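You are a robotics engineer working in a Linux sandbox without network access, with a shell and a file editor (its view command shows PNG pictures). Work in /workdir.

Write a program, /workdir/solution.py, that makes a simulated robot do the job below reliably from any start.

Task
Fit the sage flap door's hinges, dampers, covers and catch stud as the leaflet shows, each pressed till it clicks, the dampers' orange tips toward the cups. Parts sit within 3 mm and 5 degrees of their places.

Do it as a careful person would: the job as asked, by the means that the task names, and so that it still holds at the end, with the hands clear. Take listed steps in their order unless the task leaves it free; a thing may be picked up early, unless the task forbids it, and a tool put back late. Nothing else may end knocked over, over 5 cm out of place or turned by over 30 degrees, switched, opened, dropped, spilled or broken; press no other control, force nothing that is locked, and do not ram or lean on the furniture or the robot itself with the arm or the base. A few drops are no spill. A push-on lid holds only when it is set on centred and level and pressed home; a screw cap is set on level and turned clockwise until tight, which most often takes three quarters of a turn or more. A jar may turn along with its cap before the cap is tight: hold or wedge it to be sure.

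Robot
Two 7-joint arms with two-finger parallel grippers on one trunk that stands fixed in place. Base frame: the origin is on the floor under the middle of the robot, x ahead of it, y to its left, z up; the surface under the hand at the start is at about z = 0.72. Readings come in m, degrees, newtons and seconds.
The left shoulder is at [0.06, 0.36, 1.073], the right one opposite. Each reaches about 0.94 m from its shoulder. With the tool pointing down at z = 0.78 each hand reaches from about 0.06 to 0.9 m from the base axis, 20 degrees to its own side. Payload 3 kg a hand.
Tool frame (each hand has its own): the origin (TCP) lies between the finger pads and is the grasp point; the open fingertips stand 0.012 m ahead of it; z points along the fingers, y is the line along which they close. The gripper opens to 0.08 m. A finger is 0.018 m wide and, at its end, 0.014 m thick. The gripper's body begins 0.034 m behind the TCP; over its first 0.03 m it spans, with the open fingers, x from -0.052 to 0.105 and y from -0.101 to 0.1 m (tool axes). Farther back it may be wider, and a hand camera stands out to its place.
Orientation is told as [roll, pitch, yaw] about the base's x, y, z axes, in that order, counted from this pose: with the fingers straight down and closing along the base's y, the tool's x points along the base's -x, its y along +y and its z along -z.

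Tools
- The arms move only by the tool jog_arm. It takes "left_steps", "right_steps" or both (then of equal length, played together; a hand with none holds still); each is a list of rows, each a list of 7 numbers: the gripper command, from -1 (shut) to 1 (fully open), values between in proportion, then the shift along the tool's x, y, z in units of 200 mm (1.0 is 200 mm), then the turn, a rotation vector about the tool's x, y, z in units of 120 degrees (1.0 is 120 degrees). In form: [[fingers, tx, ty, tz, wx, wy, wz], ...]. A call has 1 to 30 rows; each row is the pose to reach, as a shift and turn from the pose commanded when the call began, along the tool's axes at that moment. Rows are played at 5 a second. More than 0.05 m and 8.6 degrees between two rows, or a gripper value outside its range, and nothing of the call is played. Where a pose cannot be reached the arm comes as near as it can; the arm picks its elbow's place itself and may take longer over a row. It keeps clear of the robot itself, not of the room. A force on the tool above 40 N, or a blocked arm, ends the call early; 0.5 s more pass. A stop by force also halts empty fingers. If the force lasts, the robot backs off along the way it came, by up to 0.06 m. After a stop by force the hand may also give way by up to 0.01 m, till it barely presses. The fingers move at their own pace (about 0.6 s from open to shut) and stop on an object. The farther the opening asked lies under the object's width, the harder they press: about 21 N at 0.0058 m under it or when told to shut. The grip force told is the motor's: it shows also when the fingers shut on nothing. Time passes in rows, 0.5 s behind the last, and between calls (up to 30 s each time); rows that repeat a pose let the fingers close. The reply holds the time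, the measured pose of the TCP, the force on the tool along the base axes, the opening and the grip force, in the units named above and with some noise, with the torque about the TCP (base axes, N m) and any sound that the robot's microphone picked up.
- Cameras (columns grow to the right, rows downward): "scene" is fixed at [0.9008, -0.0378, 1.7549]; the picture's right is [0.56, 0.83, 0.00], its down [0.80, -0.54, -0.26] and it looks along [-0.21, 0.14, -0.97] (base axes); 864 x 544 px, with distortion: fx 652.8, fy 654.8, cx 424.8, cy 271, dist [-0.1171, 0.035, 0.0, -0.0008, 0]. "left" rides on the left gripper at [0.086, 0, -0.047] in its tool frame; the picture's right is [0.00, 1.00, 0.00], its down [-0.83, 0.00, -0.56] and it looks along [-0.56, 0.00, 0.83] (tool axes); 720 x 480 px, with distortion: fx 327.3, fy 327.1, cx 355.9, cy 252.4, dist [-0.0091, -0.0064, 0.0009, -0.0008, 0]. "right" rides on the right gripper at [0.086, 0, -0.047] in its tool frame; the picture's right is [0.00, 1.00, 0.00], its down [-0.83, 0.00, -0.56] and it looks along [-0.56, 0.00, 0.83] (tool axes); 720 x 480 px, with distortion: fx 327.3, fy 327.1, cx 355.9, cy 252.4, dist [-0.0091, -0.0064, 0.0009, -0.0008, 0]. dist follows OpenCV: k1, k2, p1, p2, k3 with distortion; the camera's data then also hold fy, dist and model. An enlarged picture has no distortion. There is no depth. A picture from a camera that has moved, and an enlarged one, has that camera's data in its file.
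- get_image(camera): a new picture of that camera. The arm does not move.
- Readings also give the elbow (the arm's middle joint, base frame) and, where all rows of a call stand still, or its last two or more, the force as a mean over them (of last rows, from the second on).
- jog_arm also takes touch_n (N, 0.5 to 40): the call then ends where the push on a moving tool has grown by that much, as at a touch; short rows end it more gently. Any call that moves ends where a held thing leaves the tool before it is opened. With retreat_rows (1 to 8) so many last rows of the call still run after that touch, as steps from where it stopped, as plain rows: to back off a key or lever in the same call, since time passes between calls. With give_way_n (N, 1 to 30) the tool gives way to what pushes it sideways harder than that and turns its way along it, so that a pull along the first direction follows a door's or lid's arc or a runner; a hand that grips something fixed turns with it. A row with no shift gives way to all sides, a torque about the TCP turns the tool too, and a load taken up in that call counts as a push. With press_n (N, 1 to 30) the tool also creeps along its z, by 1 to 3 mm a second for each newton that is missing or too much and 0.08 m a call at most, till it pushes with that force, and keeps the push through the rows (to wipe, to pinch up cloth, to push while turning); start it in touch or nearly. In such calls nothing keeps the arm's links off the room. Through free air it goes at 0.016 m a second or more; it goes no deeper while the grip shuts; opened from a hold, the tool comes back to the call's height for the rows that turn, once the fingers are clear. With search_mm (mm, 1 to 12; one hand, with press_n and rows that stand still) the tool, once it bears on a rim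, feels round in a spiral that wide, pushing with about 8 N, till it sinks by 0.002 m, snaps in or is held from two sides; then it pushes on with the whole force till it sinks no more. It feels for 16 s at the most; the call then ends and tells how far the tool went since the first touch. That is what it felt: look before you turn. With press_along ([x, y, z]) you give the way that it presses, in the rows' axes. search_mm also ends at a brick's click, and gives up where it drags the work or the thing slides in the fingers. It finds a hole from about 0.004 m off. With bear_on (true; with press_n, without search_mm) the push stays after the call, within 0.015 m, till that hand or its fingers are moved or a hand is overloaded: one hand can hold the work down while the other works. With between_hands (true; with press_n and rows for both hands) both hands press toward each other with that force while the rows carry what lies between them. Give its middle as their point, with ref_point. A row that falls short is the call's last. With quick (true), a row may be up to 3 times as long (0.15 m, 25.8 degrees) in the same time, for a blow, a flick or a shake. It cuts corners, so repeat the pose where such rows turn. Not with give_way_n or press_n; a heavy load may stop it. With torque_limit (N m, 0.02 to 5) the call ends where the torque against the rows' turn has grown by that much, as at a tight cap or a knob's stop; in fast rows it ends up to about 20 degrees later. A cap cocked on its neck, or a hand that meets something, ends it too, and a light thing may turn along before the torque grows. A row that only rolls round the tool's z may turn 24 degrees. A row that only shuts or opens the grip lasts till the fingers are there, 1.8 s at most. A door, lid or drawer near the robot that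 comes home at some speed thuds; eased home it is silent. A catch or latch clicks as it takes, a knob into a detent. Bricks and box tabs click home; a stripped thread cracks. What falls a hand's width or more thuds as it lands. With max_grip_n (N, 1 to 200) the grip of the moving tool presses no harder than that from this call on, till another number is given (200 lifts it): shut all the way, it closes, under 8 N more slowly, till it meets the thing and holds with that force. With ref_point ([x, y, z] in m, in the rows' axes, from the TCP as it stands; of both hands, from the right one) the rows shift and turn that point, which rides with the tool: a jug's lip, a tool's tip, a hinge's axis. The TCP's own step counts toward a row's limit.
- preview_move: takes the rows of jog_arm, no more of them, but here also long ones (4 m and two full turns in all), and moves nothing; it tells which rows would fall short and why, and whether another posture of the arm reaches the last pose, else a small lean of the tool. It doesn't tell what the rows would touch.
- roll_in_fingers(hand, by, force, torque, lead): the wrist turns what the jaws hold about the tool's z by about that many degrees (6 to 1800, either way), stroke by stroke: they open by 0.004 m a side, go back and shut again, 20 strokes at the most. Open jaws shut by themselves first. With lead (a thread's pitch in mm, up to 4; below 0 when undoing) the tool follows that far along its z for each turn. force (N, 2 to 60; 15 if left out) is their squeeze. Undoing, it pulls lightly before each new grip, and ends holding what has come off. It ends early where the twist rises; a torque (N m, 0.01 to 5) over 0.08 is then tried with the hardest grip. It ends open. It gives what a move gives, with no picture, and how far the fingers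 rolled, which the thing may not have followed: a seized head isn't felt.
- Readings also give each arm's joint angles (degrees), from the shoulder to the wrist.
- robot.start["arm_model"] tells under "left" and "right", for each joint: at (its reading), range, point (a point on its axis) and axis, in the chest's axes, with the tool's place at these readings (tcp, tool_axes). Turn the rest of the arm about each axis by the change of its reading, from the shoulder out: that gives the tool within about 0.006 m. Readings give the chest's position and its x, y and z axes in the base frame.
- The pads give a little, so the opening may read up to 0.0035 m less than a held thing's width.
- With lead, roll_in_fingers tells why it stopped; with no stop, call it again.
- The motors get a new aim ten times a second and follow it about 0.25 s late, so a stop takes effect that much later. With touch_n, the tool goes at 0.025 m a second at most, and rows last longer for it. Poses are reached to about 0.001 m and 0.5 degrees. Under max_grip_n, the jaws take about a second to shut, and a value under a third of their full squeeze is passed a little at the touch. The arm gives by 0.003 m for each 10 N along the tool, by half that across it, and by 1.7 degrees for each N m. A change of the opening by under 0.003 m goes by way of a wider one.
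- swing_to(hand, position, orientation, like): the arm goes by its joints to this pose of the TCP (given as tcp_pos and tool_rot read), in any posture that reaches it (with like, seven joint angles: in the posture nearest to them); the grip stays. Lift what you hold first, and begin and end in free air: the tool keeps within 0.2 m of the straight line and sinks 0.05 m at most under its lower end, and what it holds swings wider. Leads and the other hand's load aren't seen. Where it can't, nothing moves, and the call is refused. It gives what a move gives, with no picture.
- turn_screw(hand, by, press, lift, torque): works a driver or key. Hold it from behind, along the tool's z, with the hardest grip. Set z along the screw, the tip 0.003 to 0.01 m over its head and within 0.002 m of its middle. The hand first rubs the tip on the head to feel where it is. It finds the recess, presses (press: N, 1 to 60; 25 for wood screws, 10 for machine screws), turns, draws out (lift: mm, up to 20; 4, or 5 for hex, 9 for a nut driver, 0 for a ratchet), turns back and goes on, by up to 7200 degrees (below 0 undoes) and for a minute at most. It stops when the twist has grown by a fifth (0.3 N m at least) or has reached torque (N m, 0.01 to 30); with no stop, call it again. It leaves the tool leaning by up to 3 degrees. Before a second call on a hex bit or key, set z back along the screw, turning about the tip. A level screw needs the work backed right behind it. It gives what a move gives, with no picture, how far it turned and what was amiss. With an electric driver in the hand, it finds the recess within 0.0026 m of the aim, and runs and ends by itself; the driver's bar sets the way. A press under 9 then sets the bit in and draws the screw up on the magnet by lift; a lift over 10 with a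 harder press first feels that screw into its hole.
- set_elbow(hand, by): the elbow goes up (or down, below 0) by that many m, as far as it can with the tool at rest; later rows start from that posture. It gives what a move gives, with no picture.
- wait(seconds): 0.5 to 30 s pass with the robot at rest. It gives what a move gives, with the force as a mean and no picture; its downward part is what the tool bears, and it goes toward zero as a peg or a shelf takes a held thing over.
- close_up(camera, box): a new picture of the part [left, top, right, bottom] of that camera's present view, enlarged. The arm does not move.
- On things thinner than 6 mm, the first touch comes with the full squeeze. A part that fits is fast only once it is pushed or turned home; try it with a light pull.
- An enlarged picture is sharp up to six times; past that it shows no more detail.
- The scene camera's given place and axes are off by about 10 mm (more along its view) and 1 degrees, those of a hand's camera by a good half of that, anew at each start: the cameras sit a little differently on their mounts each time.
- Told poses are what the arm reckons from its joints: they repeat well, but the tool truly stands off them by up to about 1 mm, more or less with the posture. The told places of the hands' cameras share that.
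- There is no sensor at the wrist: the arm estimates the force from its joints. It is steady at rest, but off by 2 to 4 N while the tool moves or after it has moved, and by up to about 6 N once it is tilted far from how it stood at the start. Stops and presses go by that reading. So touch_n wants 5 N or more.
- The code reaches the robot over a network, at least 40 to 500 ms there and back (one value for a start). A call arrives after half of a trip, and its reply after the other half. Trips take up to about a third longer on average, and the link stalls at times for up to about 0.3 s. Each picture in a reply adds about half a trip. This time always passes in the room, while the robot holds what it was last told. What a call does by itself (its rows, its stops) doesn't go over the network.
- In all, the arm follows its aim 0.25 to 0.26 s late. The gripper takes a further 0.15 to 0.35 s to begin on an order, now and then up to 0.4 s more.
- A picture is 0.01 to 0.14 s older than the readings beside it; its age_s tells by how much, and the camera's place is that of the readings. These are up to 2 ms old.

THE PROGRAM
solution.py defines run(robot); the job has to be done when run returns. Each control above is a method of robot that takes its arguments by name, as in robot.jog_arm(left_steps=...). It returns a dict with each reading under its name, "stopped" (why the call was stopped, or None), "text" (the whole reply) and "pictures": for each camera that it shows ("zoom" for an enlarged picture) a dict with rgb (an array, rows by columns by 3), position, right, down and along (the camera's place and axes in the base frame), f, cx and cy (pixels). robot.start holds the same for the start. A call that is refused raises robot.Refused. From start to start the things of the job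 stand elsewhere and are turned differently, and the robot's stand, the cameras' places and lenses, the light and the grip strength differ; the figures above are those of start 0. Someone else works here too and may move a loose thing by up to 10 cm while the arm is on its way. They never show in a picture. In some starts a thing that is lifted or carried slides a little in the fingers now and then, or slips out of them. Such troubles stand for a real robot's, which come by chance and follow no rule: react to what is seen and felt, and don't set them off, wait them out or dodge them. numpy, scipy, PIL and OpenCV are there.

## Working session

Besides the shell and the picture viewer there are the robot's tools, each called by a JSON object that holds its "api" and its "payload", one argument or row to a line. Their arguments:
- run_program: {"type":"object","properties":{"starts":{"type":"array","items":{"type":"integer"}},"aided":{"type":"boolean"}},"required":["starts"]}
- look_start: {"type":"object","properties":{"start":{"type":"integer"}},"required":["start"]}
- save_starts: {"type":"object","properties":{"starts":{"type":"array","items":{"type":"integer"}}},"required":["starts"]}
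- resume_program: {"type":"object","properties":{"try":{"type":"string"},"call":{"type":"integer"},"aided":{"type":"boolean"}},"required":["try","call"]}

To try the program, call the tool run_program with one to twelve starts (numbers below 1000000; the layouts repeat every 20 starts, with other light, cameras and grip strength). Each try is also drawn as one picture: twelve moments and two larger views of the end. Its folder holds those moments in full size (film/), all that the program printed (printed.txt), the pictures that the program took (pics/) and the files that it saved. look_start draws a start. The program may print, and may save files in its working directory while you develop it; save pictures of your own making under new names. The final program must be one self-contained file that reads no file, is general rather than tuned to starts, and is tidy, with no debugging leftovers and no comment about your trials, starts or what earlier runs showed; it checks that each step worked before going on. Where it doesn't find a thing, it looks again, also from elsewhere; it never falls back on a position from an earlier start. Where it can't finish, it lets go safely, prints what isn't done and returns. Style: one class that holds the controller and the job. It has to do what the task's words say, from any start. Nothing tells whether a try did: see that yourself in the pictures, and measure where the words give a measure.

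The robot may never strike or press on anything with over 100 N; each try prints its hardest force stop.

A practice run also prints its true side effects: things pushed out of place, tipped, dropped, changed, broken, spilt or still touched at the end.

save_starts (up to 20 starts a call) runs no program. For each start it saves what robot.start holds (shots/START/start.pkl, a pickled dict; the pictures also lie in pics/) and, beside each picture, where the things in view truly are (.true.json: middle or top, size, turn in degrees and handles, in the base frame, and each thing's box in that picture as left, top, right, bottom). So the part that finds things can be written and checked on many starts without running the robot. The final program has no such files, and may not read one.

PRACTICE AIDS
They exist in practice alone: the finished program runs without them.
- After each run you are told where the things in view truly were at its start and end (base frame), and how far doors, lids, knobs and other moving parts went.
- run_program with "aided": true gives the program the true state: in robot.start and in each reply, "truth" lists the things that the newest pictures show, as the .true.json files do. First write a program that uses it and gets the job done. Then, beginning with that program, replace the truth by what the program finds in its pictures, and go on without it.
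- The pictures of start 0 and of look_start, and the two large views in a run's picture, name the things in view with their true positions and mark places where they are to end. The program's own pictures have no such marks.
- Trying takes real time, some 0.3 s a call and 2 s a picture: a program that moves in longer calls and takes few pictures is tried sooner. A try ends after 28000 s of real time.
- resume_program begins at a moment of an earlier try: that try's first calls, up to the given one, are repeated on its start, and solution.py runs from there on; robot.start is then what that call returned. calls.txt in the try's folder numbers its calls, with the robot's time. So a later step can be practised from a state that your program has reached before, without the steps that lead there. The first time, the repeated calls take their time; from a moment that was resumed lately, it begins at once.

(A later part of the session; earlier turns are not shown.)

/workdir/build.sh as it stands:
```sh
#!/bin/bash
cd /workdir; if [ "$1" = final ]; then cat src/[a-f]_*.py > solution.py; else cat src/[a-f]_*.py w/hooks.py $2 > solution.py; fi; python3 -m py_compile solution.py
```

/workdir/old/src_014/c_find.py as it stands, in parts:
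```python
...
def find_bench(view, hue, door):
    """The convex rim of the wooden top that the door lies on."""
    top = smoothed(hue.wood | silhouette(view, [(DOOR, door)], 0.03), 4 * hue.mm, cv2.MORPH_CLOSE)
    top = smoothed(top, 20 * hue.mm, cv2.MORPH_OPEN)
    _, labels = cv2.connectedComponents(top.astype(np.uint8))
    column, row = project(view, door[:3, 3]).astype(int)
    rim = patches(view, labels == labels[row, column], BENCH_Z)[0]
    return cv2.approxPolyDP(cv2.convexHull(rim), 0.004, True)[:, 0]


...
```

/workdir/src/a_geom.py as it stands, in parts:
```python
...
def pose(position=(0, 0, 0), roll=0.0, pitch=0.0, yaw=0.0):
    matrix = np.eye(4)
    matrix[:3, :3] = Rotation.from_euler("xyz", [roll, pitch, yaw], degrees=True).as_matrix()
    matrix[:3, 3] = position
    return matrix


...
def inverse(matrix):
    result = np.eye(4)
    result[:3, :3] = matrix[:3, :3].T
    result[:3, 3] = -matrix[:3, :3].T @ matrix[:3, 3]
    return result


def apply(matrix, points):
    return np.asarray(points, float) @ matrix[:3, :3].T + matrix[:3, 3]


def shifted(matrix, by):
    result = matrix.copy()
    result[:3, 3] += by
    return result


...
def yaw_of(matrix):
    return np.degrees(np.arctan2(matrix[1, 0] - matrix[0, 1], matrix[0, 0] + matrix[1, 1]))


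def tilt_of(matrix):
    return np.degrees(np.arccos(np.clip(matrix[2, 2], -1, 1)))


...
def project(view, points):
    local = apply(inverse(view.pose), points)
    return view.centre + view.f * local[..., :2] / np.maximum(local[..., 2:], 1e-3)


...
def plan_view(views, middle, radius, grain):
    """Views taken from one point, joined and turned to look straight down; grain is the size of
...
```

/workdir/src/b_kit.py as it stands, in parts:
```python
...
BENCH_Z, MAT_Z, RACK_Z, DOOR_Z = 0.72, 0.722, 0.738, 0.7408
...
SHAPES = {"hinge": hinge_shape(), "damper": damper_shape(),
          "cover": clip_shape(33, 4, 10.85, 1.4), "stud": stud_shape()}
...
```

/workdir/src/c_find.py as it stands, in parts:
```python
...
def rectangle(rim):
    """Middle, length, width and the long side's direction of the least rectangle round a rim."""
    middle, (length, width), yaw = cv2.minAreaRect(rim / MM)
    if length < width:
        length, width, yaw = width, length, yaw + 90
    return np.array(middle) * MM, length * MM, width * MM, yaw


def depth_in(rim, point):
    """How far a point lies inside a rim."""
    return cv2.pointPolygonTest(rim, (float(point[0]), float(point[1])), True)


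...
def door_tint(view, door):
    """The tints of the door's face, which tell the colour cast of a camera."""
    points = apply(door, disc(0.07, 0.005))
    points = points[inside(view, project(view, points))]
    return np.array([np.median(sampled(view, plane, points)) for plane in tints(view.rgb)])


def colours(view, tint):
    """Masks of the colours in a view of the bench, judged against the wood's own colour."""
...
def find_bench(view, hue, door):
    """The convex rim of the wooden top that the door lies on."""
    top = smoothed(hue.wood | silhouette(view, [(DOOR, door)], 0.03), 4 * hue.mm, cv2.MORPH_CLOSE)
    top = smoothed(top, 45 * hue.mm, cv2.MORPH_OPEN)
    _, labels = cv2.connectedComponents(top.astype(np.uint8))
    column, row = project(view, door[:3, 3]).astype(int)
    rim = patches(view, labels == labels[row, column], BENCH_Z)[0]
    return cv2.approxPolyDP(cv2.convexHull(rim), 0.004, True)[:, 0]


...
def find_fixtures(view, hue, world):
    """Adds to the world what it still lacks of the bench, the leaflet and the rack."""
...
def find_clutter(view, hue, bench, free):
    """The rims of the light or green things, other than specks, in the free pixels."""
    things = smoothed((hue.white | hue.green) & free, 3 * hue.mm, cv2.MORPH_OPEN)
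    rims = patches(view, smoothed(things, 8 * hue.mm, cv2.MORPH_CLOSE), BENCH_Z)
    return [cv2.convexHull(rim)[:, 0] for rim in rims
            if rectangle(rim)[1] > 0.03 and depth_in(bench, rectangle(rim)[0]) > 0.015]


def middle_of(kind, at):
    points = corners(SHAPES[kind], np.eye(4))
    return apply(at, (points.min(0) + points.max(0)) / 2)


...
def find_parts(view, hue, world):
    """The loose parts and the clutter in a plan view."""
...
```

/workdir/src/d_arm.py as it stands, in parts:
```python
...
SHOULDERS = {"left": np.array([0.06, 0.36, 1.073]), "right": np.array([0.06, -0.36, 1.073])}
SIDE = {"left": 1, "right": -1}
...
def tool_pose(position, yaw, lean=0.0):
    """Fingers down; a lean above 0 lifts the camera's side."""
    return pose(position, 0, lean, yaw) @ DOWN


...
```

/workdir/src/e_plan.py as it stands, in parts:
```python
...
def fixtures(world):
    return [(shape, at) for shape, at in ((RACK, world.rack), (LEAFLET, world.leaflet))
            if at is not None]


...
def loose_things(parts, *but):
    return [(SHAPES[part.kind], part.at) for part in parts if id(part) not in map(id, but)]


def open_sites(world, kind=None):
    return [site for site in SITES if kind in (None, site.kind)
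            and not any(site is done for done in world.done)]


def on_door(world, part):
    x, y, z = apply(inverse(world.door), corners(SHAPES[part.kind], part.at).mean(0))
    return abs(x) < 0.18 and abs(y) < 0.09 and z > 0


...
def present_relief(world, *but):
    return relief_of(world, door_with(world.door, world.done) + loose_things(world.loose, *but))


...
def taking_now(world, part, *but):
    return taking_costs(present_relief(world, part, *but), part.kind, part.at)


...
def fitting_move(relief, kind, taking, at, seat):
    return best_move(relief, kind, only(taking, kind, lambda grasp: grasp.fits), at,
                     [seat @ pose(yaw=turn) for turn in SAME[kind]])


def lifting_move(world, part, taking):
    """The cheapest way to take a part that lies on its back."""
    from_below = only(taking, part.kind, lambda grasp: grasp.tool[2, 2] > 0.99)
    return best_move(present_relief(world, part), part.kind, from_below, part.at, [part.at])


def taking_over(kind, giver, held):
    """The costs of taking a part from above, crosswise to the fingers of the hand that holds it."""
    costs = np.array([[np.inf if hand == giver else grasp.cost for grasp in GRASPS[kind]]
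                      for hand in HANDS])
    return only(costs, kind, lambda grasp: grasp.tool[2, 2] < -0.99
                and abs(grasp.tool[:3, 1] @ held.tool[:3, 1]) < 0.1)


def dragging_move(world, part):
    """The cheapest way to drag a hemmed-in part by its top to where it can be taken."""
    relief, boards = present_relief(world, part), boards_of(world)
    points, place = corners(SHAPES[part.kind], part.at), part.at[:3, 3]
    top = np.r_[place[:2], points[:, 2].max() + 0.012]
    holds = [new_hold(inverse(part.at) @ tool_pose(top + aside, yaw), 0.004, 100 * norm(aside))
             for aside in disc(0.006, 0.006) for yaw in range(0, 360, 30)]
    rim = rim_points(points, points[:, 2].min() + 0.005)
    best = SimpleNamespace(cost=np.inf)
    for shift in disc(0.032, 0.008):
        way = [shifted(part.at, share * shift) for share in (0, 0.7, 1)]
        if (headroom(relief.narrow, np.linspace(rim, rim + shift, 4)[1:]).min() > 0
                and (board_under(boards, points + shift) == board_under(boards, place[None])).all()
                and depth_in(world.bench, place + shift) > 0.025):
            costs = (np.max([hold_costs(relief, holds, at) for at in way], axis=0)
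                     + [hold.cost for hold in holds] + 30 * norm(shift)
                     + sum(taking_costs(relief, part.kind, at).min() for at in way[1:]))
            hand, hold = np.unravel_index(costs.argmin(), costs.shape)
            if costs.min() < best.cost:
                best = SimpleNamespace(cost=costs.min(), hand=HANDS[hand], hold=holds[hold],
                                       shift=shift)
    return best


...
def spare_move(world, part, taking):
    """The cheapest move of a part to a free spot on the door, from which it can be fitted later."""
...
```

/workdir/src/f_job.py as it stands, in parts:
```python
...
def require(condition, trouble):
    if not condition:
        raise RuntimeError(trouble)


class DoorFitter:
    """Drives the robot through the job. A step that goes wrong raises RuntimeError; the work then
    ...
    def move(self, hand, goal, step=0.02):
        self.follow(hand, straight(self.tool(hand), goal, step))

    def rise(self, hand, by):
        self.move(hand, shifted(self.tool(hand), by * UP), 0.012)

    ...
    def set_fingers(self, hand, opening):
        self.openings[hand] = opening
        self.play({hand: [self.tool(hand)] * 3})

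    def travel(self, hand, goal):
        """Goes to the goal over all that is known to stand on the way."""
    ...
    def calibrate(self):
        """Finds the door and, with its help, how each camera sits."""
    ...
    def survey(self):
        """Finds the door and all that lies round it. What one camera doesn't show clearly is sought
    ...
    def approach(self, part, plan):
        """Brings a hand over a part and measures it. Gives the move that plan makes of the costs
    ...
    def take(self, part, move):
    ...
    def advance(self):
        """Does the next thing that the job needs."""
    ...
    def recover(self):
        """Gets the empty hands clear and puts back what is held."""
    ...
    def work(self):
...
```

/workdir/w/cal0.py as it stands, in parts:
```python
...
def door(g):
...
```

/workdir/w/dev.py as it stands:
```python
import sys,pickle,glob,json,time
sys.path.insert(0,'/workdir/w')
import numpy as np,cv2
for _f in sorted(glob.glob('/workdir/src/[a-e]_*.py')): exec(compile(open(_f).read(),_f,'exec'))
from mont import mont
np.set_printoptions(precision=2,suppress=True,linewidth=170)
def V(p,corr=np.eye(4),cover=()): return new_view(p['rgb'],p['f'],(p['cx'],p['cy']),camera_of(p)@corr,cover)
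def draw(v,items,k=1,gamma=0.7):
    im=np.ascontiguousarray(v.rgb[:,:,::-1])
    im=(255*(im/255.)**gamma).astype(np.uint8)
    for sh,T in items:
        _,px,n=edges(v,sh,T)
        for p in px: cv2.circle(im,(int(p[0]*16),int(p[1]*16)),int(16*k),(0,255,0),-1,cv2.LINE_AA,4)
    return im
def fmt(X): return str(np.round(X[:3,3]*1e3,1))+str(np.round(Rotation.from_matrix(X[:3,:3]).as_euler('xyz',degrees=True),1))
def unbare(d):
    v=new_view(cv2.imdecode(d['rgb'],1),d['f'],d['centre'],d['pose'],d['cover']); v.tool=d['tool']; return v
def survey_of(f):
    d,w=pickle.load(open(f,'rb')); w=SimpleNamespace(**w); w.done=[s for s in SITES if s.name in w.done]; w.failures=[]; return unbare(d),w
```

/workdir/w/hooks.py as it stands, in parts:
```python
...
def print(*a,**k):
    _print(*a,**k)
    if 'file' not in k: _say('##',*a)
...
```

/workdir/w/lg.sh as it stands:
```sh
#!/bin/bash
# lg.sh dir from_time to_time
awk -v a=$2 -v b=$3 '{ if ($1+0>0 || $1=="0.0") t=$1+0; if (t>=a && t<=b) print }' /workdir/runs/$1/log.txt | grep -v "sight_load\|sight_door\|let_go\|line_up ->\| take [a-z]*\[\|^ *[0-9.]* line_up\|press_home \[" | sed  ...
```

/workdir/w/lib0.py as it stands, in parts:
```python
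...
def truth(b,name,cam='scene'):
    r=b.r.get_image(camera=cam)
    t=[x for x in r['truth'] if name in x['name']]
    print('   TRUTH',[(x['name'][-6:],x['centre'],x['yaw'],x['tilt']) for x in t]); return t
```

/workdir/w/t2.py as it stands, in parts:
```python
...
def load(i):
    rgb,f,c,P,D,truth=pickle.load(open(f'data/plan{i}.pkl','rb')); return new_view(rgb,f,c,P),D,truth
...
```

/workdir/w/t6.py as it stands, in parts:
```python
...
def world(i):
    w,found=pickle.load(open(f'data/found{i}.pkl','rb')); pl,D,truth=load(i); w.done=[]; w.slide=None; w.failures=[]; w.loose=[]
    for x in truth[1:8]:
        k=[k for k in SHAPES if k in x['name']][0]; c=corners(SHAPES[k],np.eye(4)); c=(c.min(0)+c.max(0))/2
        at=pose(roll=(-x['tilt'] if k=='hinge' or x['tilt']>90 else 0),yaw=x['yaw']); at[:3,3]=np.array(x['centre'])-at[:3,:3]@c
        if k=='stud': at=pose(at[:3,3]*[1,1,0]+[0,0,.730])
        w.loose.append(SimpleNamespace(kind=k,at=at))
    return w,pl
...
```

```bash
cd /workdir && sed -n 1,25p w/t2.py | cut -c1-220; cat > w/t11.py <<'E'
# offline survey + mock job on saved first surveys
from t2 import *
from multiprocessing import Pool
exec(compile(open('/workdir/src/f_job.py').read(),'f_job','exec'))
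cv2.setNumThreads(1)
class Mock(DoorFitter):
    def __init__(s,w): s.world=w; s.o=[]
    def set_aside(s,p):
        w=s.world; t=taking_now(w,p)
        if tilt_of(p.at)>150:
            m=lifting_move(w,p,t); require(m.cost<np.inf,'lift'); m=spare_move(w,p,taking_over(p.kind,m.hand,m.grasp))
        else: m=spare_move(w,p,t)
        require(m.cost<np.inf,'aside '+p.kind); s.o.append('aside-'+p.kind[0]+m.hand[0].upper()); p.at=m.target; p.set_aside=tilt_of(p.at)<25
    def drag(s,p):
        m=dragging_move(s.world,p); require(m.cost<np.inf,'drag '+p.kind); s.o.append('DRAG-'+p.kind[0]); p.at=shifted(p.at,m.shift*0.85)
    def slide_door(s):
        w=s.world; s.o.append('slide')
        for p in w.loose:
            if on_door(w,p): p.at=w.slide.goal@inverse(w.door)@p.at
            p.set_aside=False
        w.door=w.slide.goal; w.slide=None
    def fit_part(s,p,site):
        w=s.world; m=fitting_move(present_relief(w,p),p.kind,taking_now(w,p),p.at,w.door@site.seat)
        s.o.append('%s%s%.0f'%(p.kind[0],m.hand[0].upper(),m.cost)); w.loose=[q for q in w.loose if q is not p]; w.done.append(site)
def mock(w):
    f=Mock(w)
    try:
        for _ in range(20):
            if open_sites(w): f.advance()
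    except RuntimeError as e: f.o.append('FAIL '+str(e))
    if open_sites(w): f.o.append('NOTDONE')
    return f.o
def one(name):
    t0=time.time(); i=int(name.split('start')[-1]); pl,D,truth=load(i%20)
    if '_' in name: pl,w0=survey_of(sorted(glob.glob(f'runs/{name}/*survey.pkl'))[0]); D=w0.door
    tint=door_tint(pl,D)
    p2=plan_view([pl],np.r_[D[:2,3],BENCH_Z],0.56,0.0014); hue=colours(p2,tint)
    w=SimpleNamespace(door=D,bench=None,leaflet=None,rack=None,done=[],refuted=[],failures=[],slide=None); find_fixtures(p2,hue,w)
    parts,w.clutter=find_parts(pl,colours(pl,tint),w); w.loose=parts
    im=draw(pl,loose_things(w.loose)+fixtures(w),2)
    for c in w.clutter+[w.bench]: cv2.polylines(im,[np.int32(project(pl,np.c_[c,np.full(len(c),BENCH_Z)]))],True,(0,0,255),3)
    cv2.imwrite(f'w/sv_{name}.jpg',cv2.resize(im,(400,400),interpolation=cv2.INTER_AREA))
    pickle.dump(w,open(f'data/world_{name}.pkl','wb'))
    o=['' if w.leaflet is not None else 'no-leaflet','' if w.rack is not None else 'no-rack']
    for x in truth[1:8]:
        kind=[k for k in SHAPES if k in x['name']][0]
        e=[(np.linalg.norm(middle_of(kind,p.at)[:2]-x['centre'][:2]),p) for p in parts if p.kind==kind]
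        if not e: o.append('MISSING-'+kind); continue
        d,p=min(e,key=lambda e:e[0]); dy=0 if kind=='stud' else abs((yaw_of(p.at)-x['yaw']+90*(1+(kind!='cover')))%(180*(1+(kind!='cover')))-90*(1+(kind!='cover')))
        if d>.008 or dy>6 or abs(tilt_of(p.at)-x['tilt'])>10: o.append(kind+'!!')
    o+=['m%d'%(100*min(p.mark for p in parts))]
    return name+' '+' '.join(o+mock(w))+' %.0fs'%(time.time()-t0)
if __name__=='__main__':
    names=sys.argv[1:] or ['start%d'%i for i in range(20)]+sorted({f.split('/')[1] for f in glob.glob('runs/01[4-9]*/*survey.pkl')+glob.glob('runs/0[2-9]*/*survey.pkl')})
    for r in Pool(2).imap(one,names): print(r,flush=True)
E
export OMP_NUM_THREADS=1 OPENBLAS_NUM_THREADS=1; timeout 570 python3 w/t11.py $(ls runs | grep "^019\|^016\|^018") 
```

```text
from dev import *
def load(i):
    rgb,f,c,P,D,truth=pickle.load(open(f'data/plan{i}.pkl','rb')); return new_view(rgb,f,c,P),D,truth
if __name__=='__main__':
  ims=[]
  for i in range(20):
    t0=time.time(); pl,D,truth=load(i); pl=plan_view([pl],np.r_[D[:2,3],BENCH_Z],0.56,0.0014); hue=colours(pl)
    b=find_bench(pl,hue,D); Lf=find_leaflet(pl,hue); m,R=find_rack(pl,hue,D,b)
    H=[pose(x['centre'],yaw=x['yaw']) for x in truth if 'hinge' in x['name'] and x['centre'][2]==0.746 and x['tilt']==0]
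    print(i,len(b),Lf is not None and round(agreement(pl,LEAFLET,Lf,.0028),2),'rack %.2f'%m,fmt(R),[np.round((inverse(R)@h)[:2,3]*1e3) for h in H],'%.1fs'%(time.time()-t0))
    im=draw(pl,[(RACK,R)]+[(LEAFLET,Lf)]*(Lf is not None),1.5); cv2.polylines(im,[np.int32(project(pl,np.c_[b,0*b[:,0]+BENCH_Z]))],True,(0,0,255),2)
    ims.append(cv2.resize(im,(390,390),interpolation=cv2.INTER_AREA))
  cv2.imwrite('w/a.png',np.vstack([np.hstack(ims[k:k+5]) for k in range(0,len(ims),5)]))
016_start46   m46 hL1 aside-hL hR1 dR1 dR1 cR0 cR1 aside-sR sR1 31s
016_start48   m45 hL0 hL1 dL1 dL4 cL1 cL2 sL1 22s
016_start60   m50 aside-cR slide hL1 hR1 dL1 dR1 cL1 cR2 sL1 29s
016_start62   m41 slide hL1 hR1 dR1 dR1 cL1 cR2 sR1 29s
016_start65   m47 slide hL1 hR1 dL1 DRAG-d dR1 cL2 cR2 sL1 25s
016_start76   hinge!! m24 slide hL1 FAIL drag hinge NOTDONE 26s
018_start1   m51 hL0 hR1 dR1 dL1 cL1 cR1 sL0 19s
018_start3   m47 hL0 hR1 dL1 aside-dL dR1 cL1 cR2 sR0 23s
019_start81   m42 hL0 hR1 dR1 dL1 cL1 cR1 sL0 21s
019_start83   m49 hL0 hR1 dL1 aside-dL dR1 cL1 cR4 sR0 24s
019_start84   m51 hL0 hR1 dL1 dL2 cL1 cR2 sR1 21s
019_start85   m50 aside-hR slide hL1 hR1 dL1 aside-dR dR1 cR2 cL2 sL1 28s
019_start87   m50 aside-dL aside-cR aside-cL slide hL1 hR1 dL1 dR3 cL1 cR2 sL1 33s
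019_start89   m44 hR1 hL1 dR0 dR1 cR0 cR1 sR0 26s
```

```bash
cd /workdir && w/lg.sh 016_start76 60 200 170 | grep -v "^ *[0-9.]* fit o" | head -50; python3 - <<'E'
import cv2,glob,numpy as np
ims=[cv2.imread(f) for f in sorted(glob.glob('w/sv_0*.jpg'))][:12]
cv2.imwrite('w/a.png',np.vstack([np.hstack(ims[k:k+4]) for k in range(0,12,4)]))
E
```

```text
 64.8 calibrate_hand -> [696.3 -50.3 741.5 | -0.1 0.0 -51.1]
 64.8 corr scene[-14.3 7.0 11.7 | -1.2 -0.1 0.6] left[-0.1 -0.2 4.5 | -0.0 -0.5 -0.0] right[1.6 -2.3 5.3 | 0.1 -0.1 0.2] door [696.5 -50.4 741.3 | -0.0 -0.0 -51.1]
 64.8 survey
 76.6 parts o014_survey 22s door [696.7 -50.5 740.8 | 0.0 0.0 -51.1] clutter 6 
 hinge[316.0 30.3 737.1 | -17.7 1.4 -18.2] 0.56 
 hinge[499.2 153.0 738.5 | -0.4 1.8 -44.7] 0.51 
 cover[463.3 -35.7 731.7 | 1.2 0.9 162.1] 0.65 
 damper[568.9 -142.9 729.6 | -1.0 0.2 -159.3] 0.61 
 damper[477.1 -91.3 729.7 | -0.2 -0.2 -32.3] 0.58 
 stud[603.1 -224.4 730.1 | -0.0 0.1 0.0] 0.52 
 cover[777.4 -294.3 731.6 | 0.6 0.5 -64.0] 0.50
 76.6 slide_door
 119.5 play left 7 {'touch_n': 8} left [-0.2 -0.4 -0.6] 0.3deg z 744.6 F [0.1, 1.0, 0.0] w 0.0137
 121.0 play left 3 {} left [0.3 0.4 0.2] 0.1deg z 744.8 F [0.31, 0.81, -0.44] w 0.0037
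 133.7 play right 7 {'touch_n': 8} left [ 0. -0.2 0.7] 0.2deg z 741.3 F [-2.1, 0.2, 1.1] w 0.048
 137.7 play left 8 {} left [0.3 1.8 0.7] 1.2deg z 744.5 F [0.8, 5.5, 3.2] w 0.0037
 137.7 play right 8 {} left [-0.1 -0.7 -0.3] 0.4deg z 740.1 F [1.9, -4.7, 1.1] w 0.0384
 144.4 survey
 163.7 parts o020_survey 20s door [675.0 -57.5 740.8 | 0.0 0.0 -65.5] clutter 6 
 hinge[316.1 30.3 737.2 | -17.9 1.4 -18.1] 0.55 
 hinge[499.2 153.0 738.5 | -0.6 1.7 -44.6] 0.51 
 cover[463.3 -35.7 731.7 | 1.2 0.8 162.0] 0.66 
 damper[569.0 -142.9 729.7 | -1.0 0.2 -159.2] 0.61 
 damper[477.2 -91.3 729.8 | -0.2 -0.2 -32.4] 0.59 
 stud[603.0 -224.7 730.0 | -0.3 0.3 -0.0] 0.55 
 cover[777.4 -294.3 731.6 | -0.6 -0.4 115.8] 0.48
 163.7 fit_part hinge[499.2 153.0 738.5 | -0.6 1.7 -44.6] hinge 1
 163.7 approach hinge[499.2 153.0 738.5 | -0.6 1.7 -44.6] 
 195.9 sight_part left hinge[499.2 153.0 738.5 | -0.6 1.7 -44.6]
 195.9 approach -> left cost -0.0 grasp [0.0 16.0 21.0 | 0.0 0.0 90.0] open 30
```

View /workdir/w/a.png

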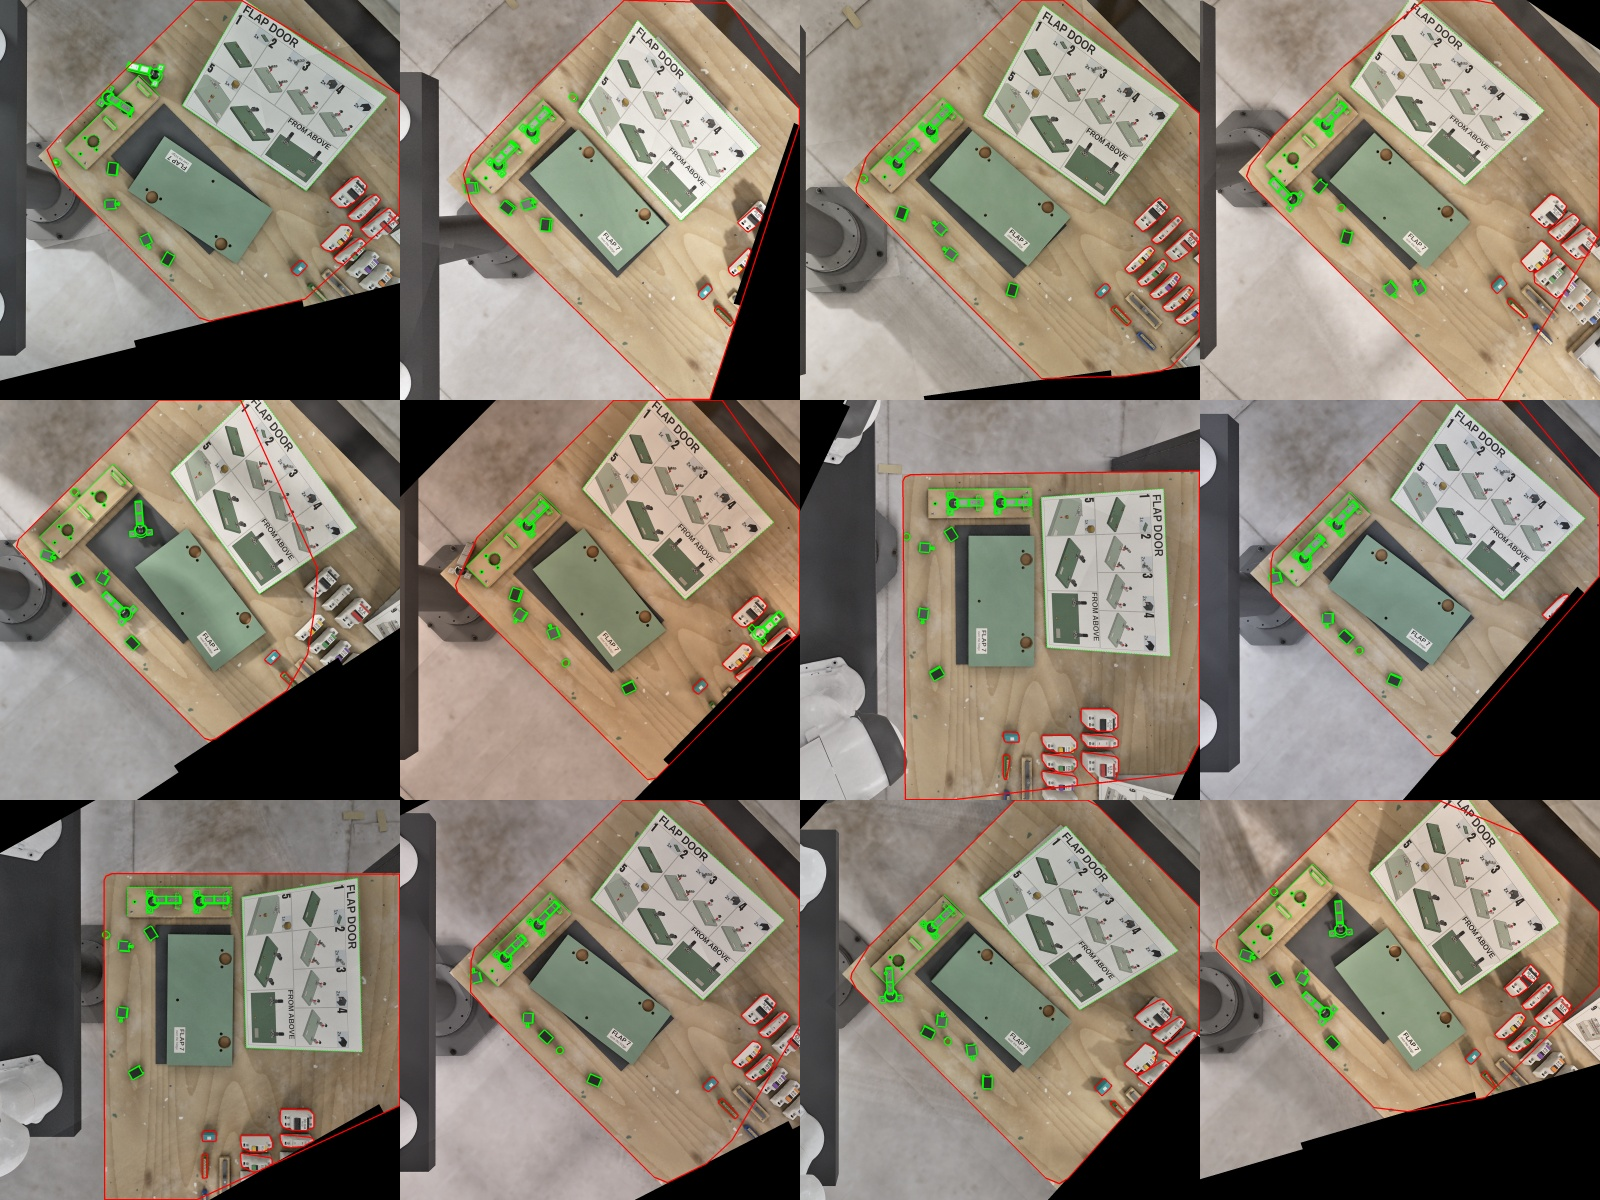

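```bash
cd /workdir && python3 - <<'E'
import sys; sys.path.insert(0,'w'); from ed import *
sub('src/c_find.py','45 * hue.mm','20 * hue.mm','depth_in(bench, rectangle(rim)[0]) > 0.015','depth_in(bench, rectangle(rim)[0]) > 0.02')
sub('src/e_plan.py','''depth_in(world.bench, place + shift) > 0.025''','''depth_in(world.bench, place + shift) > min(0.035, depth_in(world.bench, place))''')
E
export OMP_NUM_THREADS=1 OPENBLAS_NUM_THREADS=1; timeout 1500 python3 w/t11.py > w/t11.out 2>&1; cat w/t11.out
```

```text
Still running in the background as job /tmp/bash_jobs.1000/89d66f266fc6 (pid 5760).
```

```bash
cd /workdir && cat > w/x3.py <<'E'
def run(robot):
    t=time.time(); f=DoorFitter(robot); f.troubles=(RuntimeError,robot.Refused); w=f.world
    try:
        f.calibrate(); f.survey()
        rng=np.random.default_rng(int(abs(robot.start['left_tcp_pos'][0])*1e4+abs(robot.start['right_tcp_pos'][1])*1e4))
        for kind,x in zip(KINDS,(-0.1,0.0,0.1)):
            try:
                p=min([p for p in w.loose if p.kind==kind],key=lambda p:taking_now(w,p).min())
                m=f.approach(p,lambda tk: spare_move(w,p,tk)); f.take(p,m); h=m.hand
                spot=apply(w.door,[x,0.0,0.045]); o=spot-SHOULDERS[h]; b=np.degrees(np.arctan2(o[1],o[0]))
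                if DOWNS: spot=p.at[:3,3]*[1,1,0]*0.8+0.2*spot*[1,1,0]+[0,0,0.80]
                T=tool_pose(spot+[0,0,0.03],b-45*SIDE[h])
                f.travel(h,T); f.move(h,T@pose(roll=rng.choice([-1,1])*rng.uniform(15,30),pitch=rng.choice([-1,1])*rng.uniform(10,30)))
                f.load=None; f.set_fingers(h,0.06); f.rise(h,0.05)
            except RuntimeError as e: print('prep',e); f.recover()
        print('dropped at',f.readings['time_s'])
        f.work()
    except Exception: print(traceback.format_exc()[-900:])
    print('sim %.0fs real %.0fs cpu %.0fs'%(f.readings['time_s'],time.time()-t,time.process_time()))
KINDS=('damper','cover','stud'); DOWNS=False
E
sleep 420; cat w/t11.out
```

```text
start0   m45 aside-cR slide hL1 hR1 dL1 dR1 cL1 cR2 sL1 29s
start1   m51 hL0 hR1 dR1 dL1 cR1 cR1 sL0 21s
start2   m42 slide hL1 hR1 dR1 dR1 cL1 cR1 sR1 31s
start3   m51 hL0 hR1 dL1 aside-dL dR1 cL1 cR2 sR0 24s
start4   m49 hL0 hR1 dL1 dL2 cL1 cR2 sR1 21s
start5   m46 slide hL1 hR1 dL1 DRAG-d aside-dR dR1 cL2 cR2 sL1 31s
start6   m45 hL1 aside-hL hR1 dR1 dR1 cR0 cR1 aside-sR sR1 35s
start7   m44 aside-cR aside-cL aside-dL slide hL1 hR1 dL1 dR3 cL1 cR2 sL1 39s
start8   m50 hL0 hL1 dL1 aside-dL dL1 cL1 cL2 sL1 28s
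start9   m44 hR1 hL1 dR0 dR1 cR0 cR1 sR0 25s
start10   m43 hL1 hR1 dR1 dR3 cR0 cR3 sR1 25s
start11   m46 aside-cR aside-cL slide hL1 hR1 dL1 dR1 cL1 cR1 sR1 32s
start12   m48 aside-cL hL1 hL1 dL1 aside-dL dL1 cL0 cR2 sL1 30s
start13   m49 hL0 hL2 dL1 dL3 cL1 aside-cR cL2 sL0 30s
start14   m45 hL0 hR1 dR1 aside-dL dR1 cL1 cL2 sR1 31s
start15   m46 hL0 hR1 dL1 dR1 cR1 cR1 sL0 25s
start16   m50 slide hL1 hR1 dL1 dR3 cL1 cR1 sR1 28s
start17   m37 hL1 hR1 dR0 dL1 cL1 cR1 sL1 17s
start18   m43 aside-dL slide hL1 hR1 dL1 dR4 cL1 cR2 sL2 32s
start19   m49 hL0 hR1 dL1 dR2 cL1 cR2 sR1 23s
014_start40   m50 aside-cR slide hL1 hR1 dL1 dR1 cL1 cR2 sL1 28s
014_start42   m44 slide hL1 hR1 dR1 dR1 cL1 cR1 sR1 29s
014_start45   m48 slide hL1 hR1 dL1 DRAG-d dR3 cL2 cR2 sL1 32s
014_start47   m51 aside-cL aside-cR aside-dL slide hL1 hR1 dL1 dR3 cL1 cR2 sL1 33s
014_start51   m49 aside-cR aside-cR slide hL1 hR1 dL1 dR1 cL1 cR1 sR1 31s
014_start56   m50 aside-sR slide hL1 hR1 dL1 dR2 cL1 cR2 sR1 41s
016_start46   m46 hL1 aside-hL hR1 dR1 dR1 cR0 cR1 aside-sR sR1 32s
016_start48   m45 hL0 hL1 dL1 dL4 cL1 cL2 sL1 27s
016_start60   m50 aside-cR slide hL1 hR1 dL1 dR1 cL1 cR2 sL1 35s
016_start62   m41 slide hL1 hR1 dR1 dR1 cL1 cR2 sR1 32s
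016_start65   m47 slide hL1 hR1 dL1 DRAG-d aside-dR dR1 cL2 cR2 sL1 33s
016_start76   m49 slide hL1 hR1 dL1 dR3 cL1 cR1 sR1 26s
017_start5   m48 aside-hR slide hL1 hR1 dL1 DRAG-d dR4 cR2 cL2 sL1 32s
018_start1   m51 hL0 hR1 dR1 dL1 cL1 cR1 sL0 22s
018_start3   m47 hL0 hR1 dL1 aside-dL dR1 cL1 cR2 sR0 24s
019_start81   m40 hL0 hR1 dR1 dL1 cL1 cR1 sL0 19s
019_start83   m49 hL0 hR1 dL1 aside-dL dR1 cL1 cR4 sR0 20s
019_start84   m51 hL0 hR1 dL1 dL2 cL1 cR2 sR1 20s
019_start85   m50 aside-hR slide hL1 hR1 dL1 aside-dR dR1 cR2 cL2 sL1 29s
019_start87   m50 aside-dL aside-cR aside-cL slide hL1 hR1 dL1 dR3 cL1 cR2 sL1 29s
019_start89   m44 hR1 hL1 dR0 dR1 cR0 cR1 sR0 25s
```

```bash
cd /workdir && ./build.sh && grep -n "drag" -A8 runs/019_start85/log.txt | cut -c1-170 | head -24; grep -h parked runs/019_start8[1345]/log.txt | awk '{print $3,$4,$5,$6,$7,$8,$9,$10,$13}' | sort | uniq | head -50
```

```text
209: 422.2 drag damper[349.1 61.0 729.1 | 0.5 0.3 71.4]
210- 434.7      parked right [-68, -24, 5, 146, 3, 57, -19] [0.048, -0.3092, 1.3949]
211- 442.8 sight_part left damper[349.1 61.0 729.1 | 0.5 0.3 71.4]
212- 442.8    fit o066_damper 0.64 [349.8 61.1 729.1 | 0.4 0.1 70.8]
213- 442.8    fit o067_damper 0.64 [349.8 61.1 729.0 | 0.3 0.2 70.8]
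214- 451.1      play left 17 {'press_n': 4} left [ 0.1 -0.5 -3.6] 0.2deg z 755.1 F [1.3, 3.8, 6.5] w 0.0042
215- 452.5 survey
216- 461.2      parked left [-29, -27, -32, 146, -16, 59, -5] [-0.0332, 0.358, 1.3859]
217- 461.2      parked right [-68, -24, 5, 146, 3, 57, -19] [0.048, -0.3092, 1.3949]
left [-102, -29, 38, 145, 20, 60, -33] 1.381]
left [-103, -29, 38, 145, 20, 60, -34] 1.38]
left [-111, -33, 46, 145, 26, 63, -38] 1.3681]
left [-111, -33, 46, 145, 26, 63, -38] 1.3691]
left [-113, -35, 47, 145, 27, 64, -39] 1.365]
left [-115, -36, 49, 144, 30, 64, -41] 1.36]
left [-123, -42, 55, 144, 36, 68, -46] 1.3399]
left [-123, -42, 55, 144, 36, 68, -46] 1.341]
left [-127, -46, 58, 143, 40, 70, -50] 1.3239]
left [-138, -62, 63, 141, 52, 82, -59] 1.2549]
left [-164, 64, 116, 141, -54, 85, 26] 1.2419]
left [-19, -31, -41, 145, -23, 61, 1] 1.3771]
left [-26, -28, -34, 146, -18, 59, -2] 1.3829]
left [-28, -27, -32, 146, -17, 59, -4] 1.386]
left [-28, -28, -32, 146, -17, 60, -3] 1.385]
left [-29, -27, -32, 146, -16, 59, -5] 1.3859]
left [-32, -26, -28, 146, -14, 59, -6] 1.3879]
left [-32, -26, -29, 146, -15, 59, -5] 1.388]
left [-34, -26, -27, 146, -13, 58, -7] 1.3889]
left [-68, -23, 5, 146, 2, 57, -19] 1.3958]
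left [-68, -23, 5, 146, 3, 57, -19] 1.396]
left [-75, -24, 12, 146, 6, 57, -22] 1.3949]
left [-75, -24, 13, 146, 6, 57, -22] 1.3949]
left [-76, -24, 13, 146, 6, 57, -22] 1.3949]
left [-76, -24, 13, 146, 6, 57, -22] 1.394]
left [-85, -25, 22, 146, 10, 58, -26] 1.392]
left [-86, -25, 23, 146, 11, 58, -26] 1.3922]
left [-86, -25, 23, 146, 11, 58, -26] 1.392]
left [-88, -25, 24, 145, 12, 58, -27] 1.391]
left [-88, -25, 25, 145, 12, 58, -27] 1.3908]
right [-108, -32, 43, 145, 25, 62, -37] 1.372]
right [-113, -35, 47, 145, 28, 63, -40] 1.365]
right [-119, -38, 52, 144, 32, 65, -44] 1.3519]
right [-128, -46, 58, 143, 41, 71, -50] 1.3231]
right [-129, -49, 59, 143, 43, 73, -51] 1.3119]
right [-129, -49, 59, 143, 43, 73, -52] 1.3122]
right [-130, -49, 60, 143, 43, 73, -52] 1.31]
right [-27, -28, -34, 145, -17, 59, -4] 1.385]
right [-28, -28, -32, 146, -17, 59, -3] 1.3849]
right [-30, -27, -31, 146, -16, 59, -4] 1.3869]
right [-31, -27, -30, 146, -15, 59, -5] 1.3881]
right [-31, -27, -30, 146, -15, 59, -5] 1.3882]
right [-32, -26, -28, 146, -14, 58, -6] 1.3881]
right [-38, -25, -22, 145, -11, 58, -9] 1.3919]
right [-39, -25, -23, 145, -11, 58, -9] 1.3919]
right [-4, -40, -53, 144, -34, 66, 10] 1.3481]
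right [-4, -40, -53, 144, -34, 66, 10] 1.348]
right [-68, -23, 6, 146, 2, 58, -19] 1.396]
right [-68, -24, 5, 146, 3, 57, -19] 1.3949]
right [-68, -24, 6, 146, 2, 57, -19] 1.396]
```

{"api": "run_program", "payload": {
  "starts": [107,109,110,111,112,113]
}}

```text
start 107: the program ran to its end; ended at 872 s after 458 calls; force stops 0; side effects: none; picture: runs/020_start107/film.png
truly, at the start (base frame, m): sage flap door middle [0.695, 0.046, 0.731], turned -46.0 degrees; press-in hinge middle [0.464, 0.188, 0.746], turned -45.0 degrees; soft-close damper middle [0.434, 0.262, 0.731], turned -99.0 degrees; arm cover middle [0.568, -0.003, 0.727], turned 48.0 degrees; press-in hinge middle [0.556, 0.28, 0.746], turned -45.0 degrees; soft-close damper middle [0.591, -0.063, 0.731], turned -3.0 degrees; arm cover middle [0.686, -0.198, 0.727], turned -175.0 degrees; catch stud middle [0.522, 0.023, 0.73], turned -81.0 degrees; surge cartridge middle [1.011, -0.184, 0.732], turned -45.0 degrees; flap door leaflet middle [0.892, 0.295, 0.794], turned -46.0 degrees
truly, at the end (base frame, m): sage flap door middle [0.667, 0.03, 0.731], turned -72.0 degrees; press-in hinge middle [0.725, 0.17, 0.749], turned -72.0 degrees; soft-close damper middle [0.434, 0.262, 0.731], turned -99.0 degrees; arm cover middle [0.568, 0.139, 0.748], turned -72.0 degrees; press-in hinge middle [0.797, -0.048, 0.749], turned -72.0 degrees; soft-close damper middle [0.712, 0.166, 0.768], turned -72.0 degrees; arm cover middle [0.648, -0.103, 0.748], turned 108.0 degrees; catch stud middle [0.522, 0.023, 0.73], turned -81.0 degrees
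Setback: a move fell short.
Setback: a move fell short.
Setback: a move fell short.
Setback: a move fell short.
Setback: a move fell short.
Setback: a move fell short.
Setback: a move fell short.
Setback: a move fell short.
Setback: a move fell short.
Setback: a move fell short.
Setback: a move fell short.
Setback: a move fell short.
Setback: a move fell short.
Setback: a move fell short.
Not done: damper 2, cover 1, cover 2, stud.
sim 872s real 688s cpu 168s

start 109: the program ran to its end; ended at 458 s after 230 calls; force stops 0; side effects: none; picture: runs/020_start109/film.png
truly, at the start (base frame, m): sage flap door middle [0.536, -0.164, 0.731], turned -100.0 degrees; press-in hinge middle [0.461, 0.105, 0.746], turned -90.0 degrees; soft-close damper middle [0.352, 0.042, 0.731], turned 162.0 degrees; arm cover middle [0.352, -0.422, 0.727], turned 72.0 degrees; press-in hinge middle [0.572, 0.132, 0.738], turned -172.0 degrees; soft-close damper middle [0.341, -0.128, 0.731], turned -104.0 degrees; arm cover middle [0.356, -0.063, 0.727], turned -140.0 degrees; surge cartridge middle [0.585, -0.545, 0.732], turned -90.0 degrees; yellow socket breaker middle [0.714, -0.555, 0.761], turned -90.0 degrees; green earth bar middle [0.573, -0.63, 0.731], turned -90.0 degrees
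truly, at the end (base frame, m): sage flap door middle [0.536, -0.164, 0.731], turned -99.0 degrees; press-in hinge middle [0.615, -0.293, 0.749], turned -99.0 degrees; soft-close damper middle [0.64, -0.064, 0.768], turned -100.0 degrees; arm cover middle [0.641, -0.298, 0.762], turned 81.0 degrees; press-in hinge middle [0.653, -0.067, 0.749], turned -100.0 degrees; soft-close damper middle [0.602, -0.291, 0.768], turned -100.0 degrees; arm cover middle [0.679, -0.071, 0.762], turned -100.0 degrees; catch stud middle [0.475, -0.153, 0.741], turned -114.0 degrees
Setback: the fingers met something at the cover.
Setback: the cover isn't where it was seen.
All parts are fitted.
sim 458s real 397s cpu 73s

start 110: the program ran to its end; ended at 546 s after 314 calls; force stops 0; side effects: none; picture: runs/020_start110/film.png
truly, at the start (base frame, m): sage flap door middle [0.755, -0.095, 0.731], turned 134.0 degrees; press-in hinge middle [0.464, 0.046, 0.746], turned -45.0 degrees; soft-close damper middle [0.487, -0.04, 0.731], turned 107.0 degrees; arm cover middle [0.365, -0.041, 0.727], turned -38.0 degrees; press-in hinge middle [0.605, 0.115, 0.744], turned 5.0 degrees; soft-close damper middle [0.688, -0.24, 0.731], turned 114.0 degrees; arm cover middle [0.547, -0.157, 0.727], turned -108.0 degrees; catch stud middle [0.457, -0.13, 0.73], turned -160.0 degrees; flap door leaflet middle [0.922, 0.19, 0.794], turned -41.0 degrees
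truly, at the end (base frame, m): sage flap door middle [0.755, -0.094, 0.731], turned 133.0 degrees; press-in hinge middle [0.762, -0.246, 0.749], turned 134.0 degrees; soft-close damper middle [0.772, -0.236, 0.768], turned 134.0 degrees; arm cover middle [0.585, -0.097, 0.762], turned -47.0 degrees; press-in hinge middle [0.604, -0.079, 0.749], turned 133.0 degrees; soft-close damper middle [0.614, -0.069, 0.768], turned 134.0 degrees; arm cover middle [0.743, -0.264, 0.762], turned 133.0 degrees; catch stud middle [0.8, -0.051, 0.741], turned -177.0 degrees
Setback: the stud isn't gripped.
Setback: the stud slipped out of the fingers.
All parts are fitted.
sim 546s real 465s cpu 81s

start 111: the program ran to its end; ended at 1980 s after 673 calls; force stops 0; side effects: none; picture: runs/020_start111/film.png
truly, at the start (base frame, m): sage flap door middle [0.764, -0.04, 0.731], turned -44.0 degrees; press-in hinge middle [0.499, 0.082, 0.746], turned -45.0 degrees; soft-close damper middle [0.507, -0.061, 0.731], turned -16.0 degrees; arm cover middle [0.625, -0.098, 0.729], turned 163.0 degrees; press-in hinge middle [0.591, 0.174, 0.746], turned -45.0 degrees; soft-close damper middle [0.541, -0.131, 0.731], turned 160.0 degrees; arm cover middle [0.723, -0.217, 0.727], turned 70.0 degrees; catch stud middle [0.398, 0.022, 0.73], turned 87.0 degrees
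truly, at the end (base frame, m): sage flap door middle [0.683, -0.098, 0.731], turned -72.0 degrees; press-in hinge middle [0.565, 0.068, 0.747], turned -55.0 degrees; soft-close damper middle [0.507, -0.061, 0.731], turned -16.0 degrees; arm cover middle [0.582, 0.027, 0.748], turned -73.0 degrees; press-in hinge middle [0.741, 0.043, 0.749], turned -72.0 degrees; soft-close damper middle [0.541, -0.131, 0.731], turned 160.0 degrees; arm cover middle [0.606, -0.044, 0.748], turned 108.0 degrees; catch stud middle [0.398, 0.022, 0.73], turned 87.0 degrees
Setback: the cover slipped out of the fingers.
Setback: the cover isn't where it was seen.
Setback: the hinge slipped out of the fingers.
Setback: the hinge isn't where it was seen.
Setback: the hinge isn't where it was seen.
Setback: the hinge isn't where it was seen.
Setback: the hinge can't be taken.
Setback: the hinge isn't where it was seen.
Setback: no hinge is found.
Setback: no hinge is found.
Setback: no hinge is found.
Setback: no hinge is found.
Setback: no hinge is found.
Setback: no hinge is found.
Not done: hinge 2, damper 1, damper 2, cover 1, cover 2, stud.
sim 1980s real 2231s cpu 1260s

start 112: the program ran to its end; ended at 466 s after 224 calls; force stops 0; side effects: none; picture: runs/020_start112/film.png
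truly, at the start (base frame, m): sage flap door middle [0.636, 0.069, 0.731], turned 135.0 degrees; press-in hinge middle [0.358, 0.223, 0.746], turned -45.0 degrees; soft-close damper middle [0.339, 0.104, 0.731], turned 127.0 degrees; arm cover middle [0.538, -0.022, 0.727], turned -28.0 degrees; press-in hinge middle [0.45, 0.315, 0.746], turned -45.0 degrees; soft-close damper middle [0.407, 0.088, 0.731], turned -1.0 degrees; arm cover middle [0.448, 0.036, 0.727], turned 29.0 degrees; catch stud middle [0.45, 0.207, 0.732], turned -157.0 degrees; flap door leaflet middle [0.853, 0.275, 0.794], turned -53.0 degrees; surge cartridge middle [0.905, -0.149, 0.732], turned -45.0 degrees
truly, at the end (base frame, m): sage flap door middle [0.636, 0.069, 0.731], turned 135.0 degrees; press-in hinge middle [0.485, 0.08, 0.749], turned 135.0 degrees; soft-close damper middle [0.658, -0.072, 0.768], turned 136.0 degrees; arm cover middle [0.63, -0.101, 0.762], turned -44.0 degrees; press-in hinge middle [0.648, -0.082, 0.749], turned 135.0 degrees; soft-close damper middle [0.494, 0.09, 0.768], turned 135.0 degrees; arm cover middle [0.466, 0.061, 0.762], turned -44.0 degrees; catch stud middle [0.68, 0.113, 0.741], turned -171.0 degrees
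All parts are fitted.
sim 466s real 381s cpu 70s

start 113: the program ran to its end; ended at 463 s after 214 calls; force stops 0; side effects: none; picture: runs/020_start113/film.png
truly, at the start (base frame, m): sage flap door middle [0.653, 0.121, 0.731], turned -43.0 degrees; press-in hinge middle [0.393, 0.259, 0.746], turned -45.0 degrees; soft-close damper middle [0.4, 0.162, 0.731], turned -56.0 degrees; arm cover middle [0.54, 0.02, 0.727], turned -174.0 degrees; press-in hinge middle [0.509, 0.407, 0.738], turned 107.0 degrees; soft-close damper middle [0.636, -0.096, 0.731], turned -117.0 degrees; arm cover middle [0.688, -0.153, 0.727], turned 140.0 degrees; catch stud middle [0.425, 0.104, 0.73], turned 14.0 degrees; flap door leaflet middle [0.89, 0.345, 0.794], turned -53.0 degrees
truly, at the end (base frame, m): sage flap door middle [0.654, 0.12, 0.731], turned -43.0 degrees; press-in hinge middle [0.639, 0.271, 0.749], turned -44.0 degrees; soft-close damper middle [0.797, 0.103, 0.768], turned -43.0 degrees; arm cover middle [0.658, 0.29, 0.762], turned 137.0 degrees; press-in hinge middle [0.806, 0.113, 0.749], turned -43.0 degrees; soft-close damper middle [0.63, 0.261, 0.768], turned -44.0 degrees; arm cover middle [0.824, 0.132, 0.762], turned -43.0 degrees; catch stud middle [0.612, 0.075, 0.741], turned 0.0 degrees
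All parts are fitted.
sim 462s real 386s cpu 68s
```

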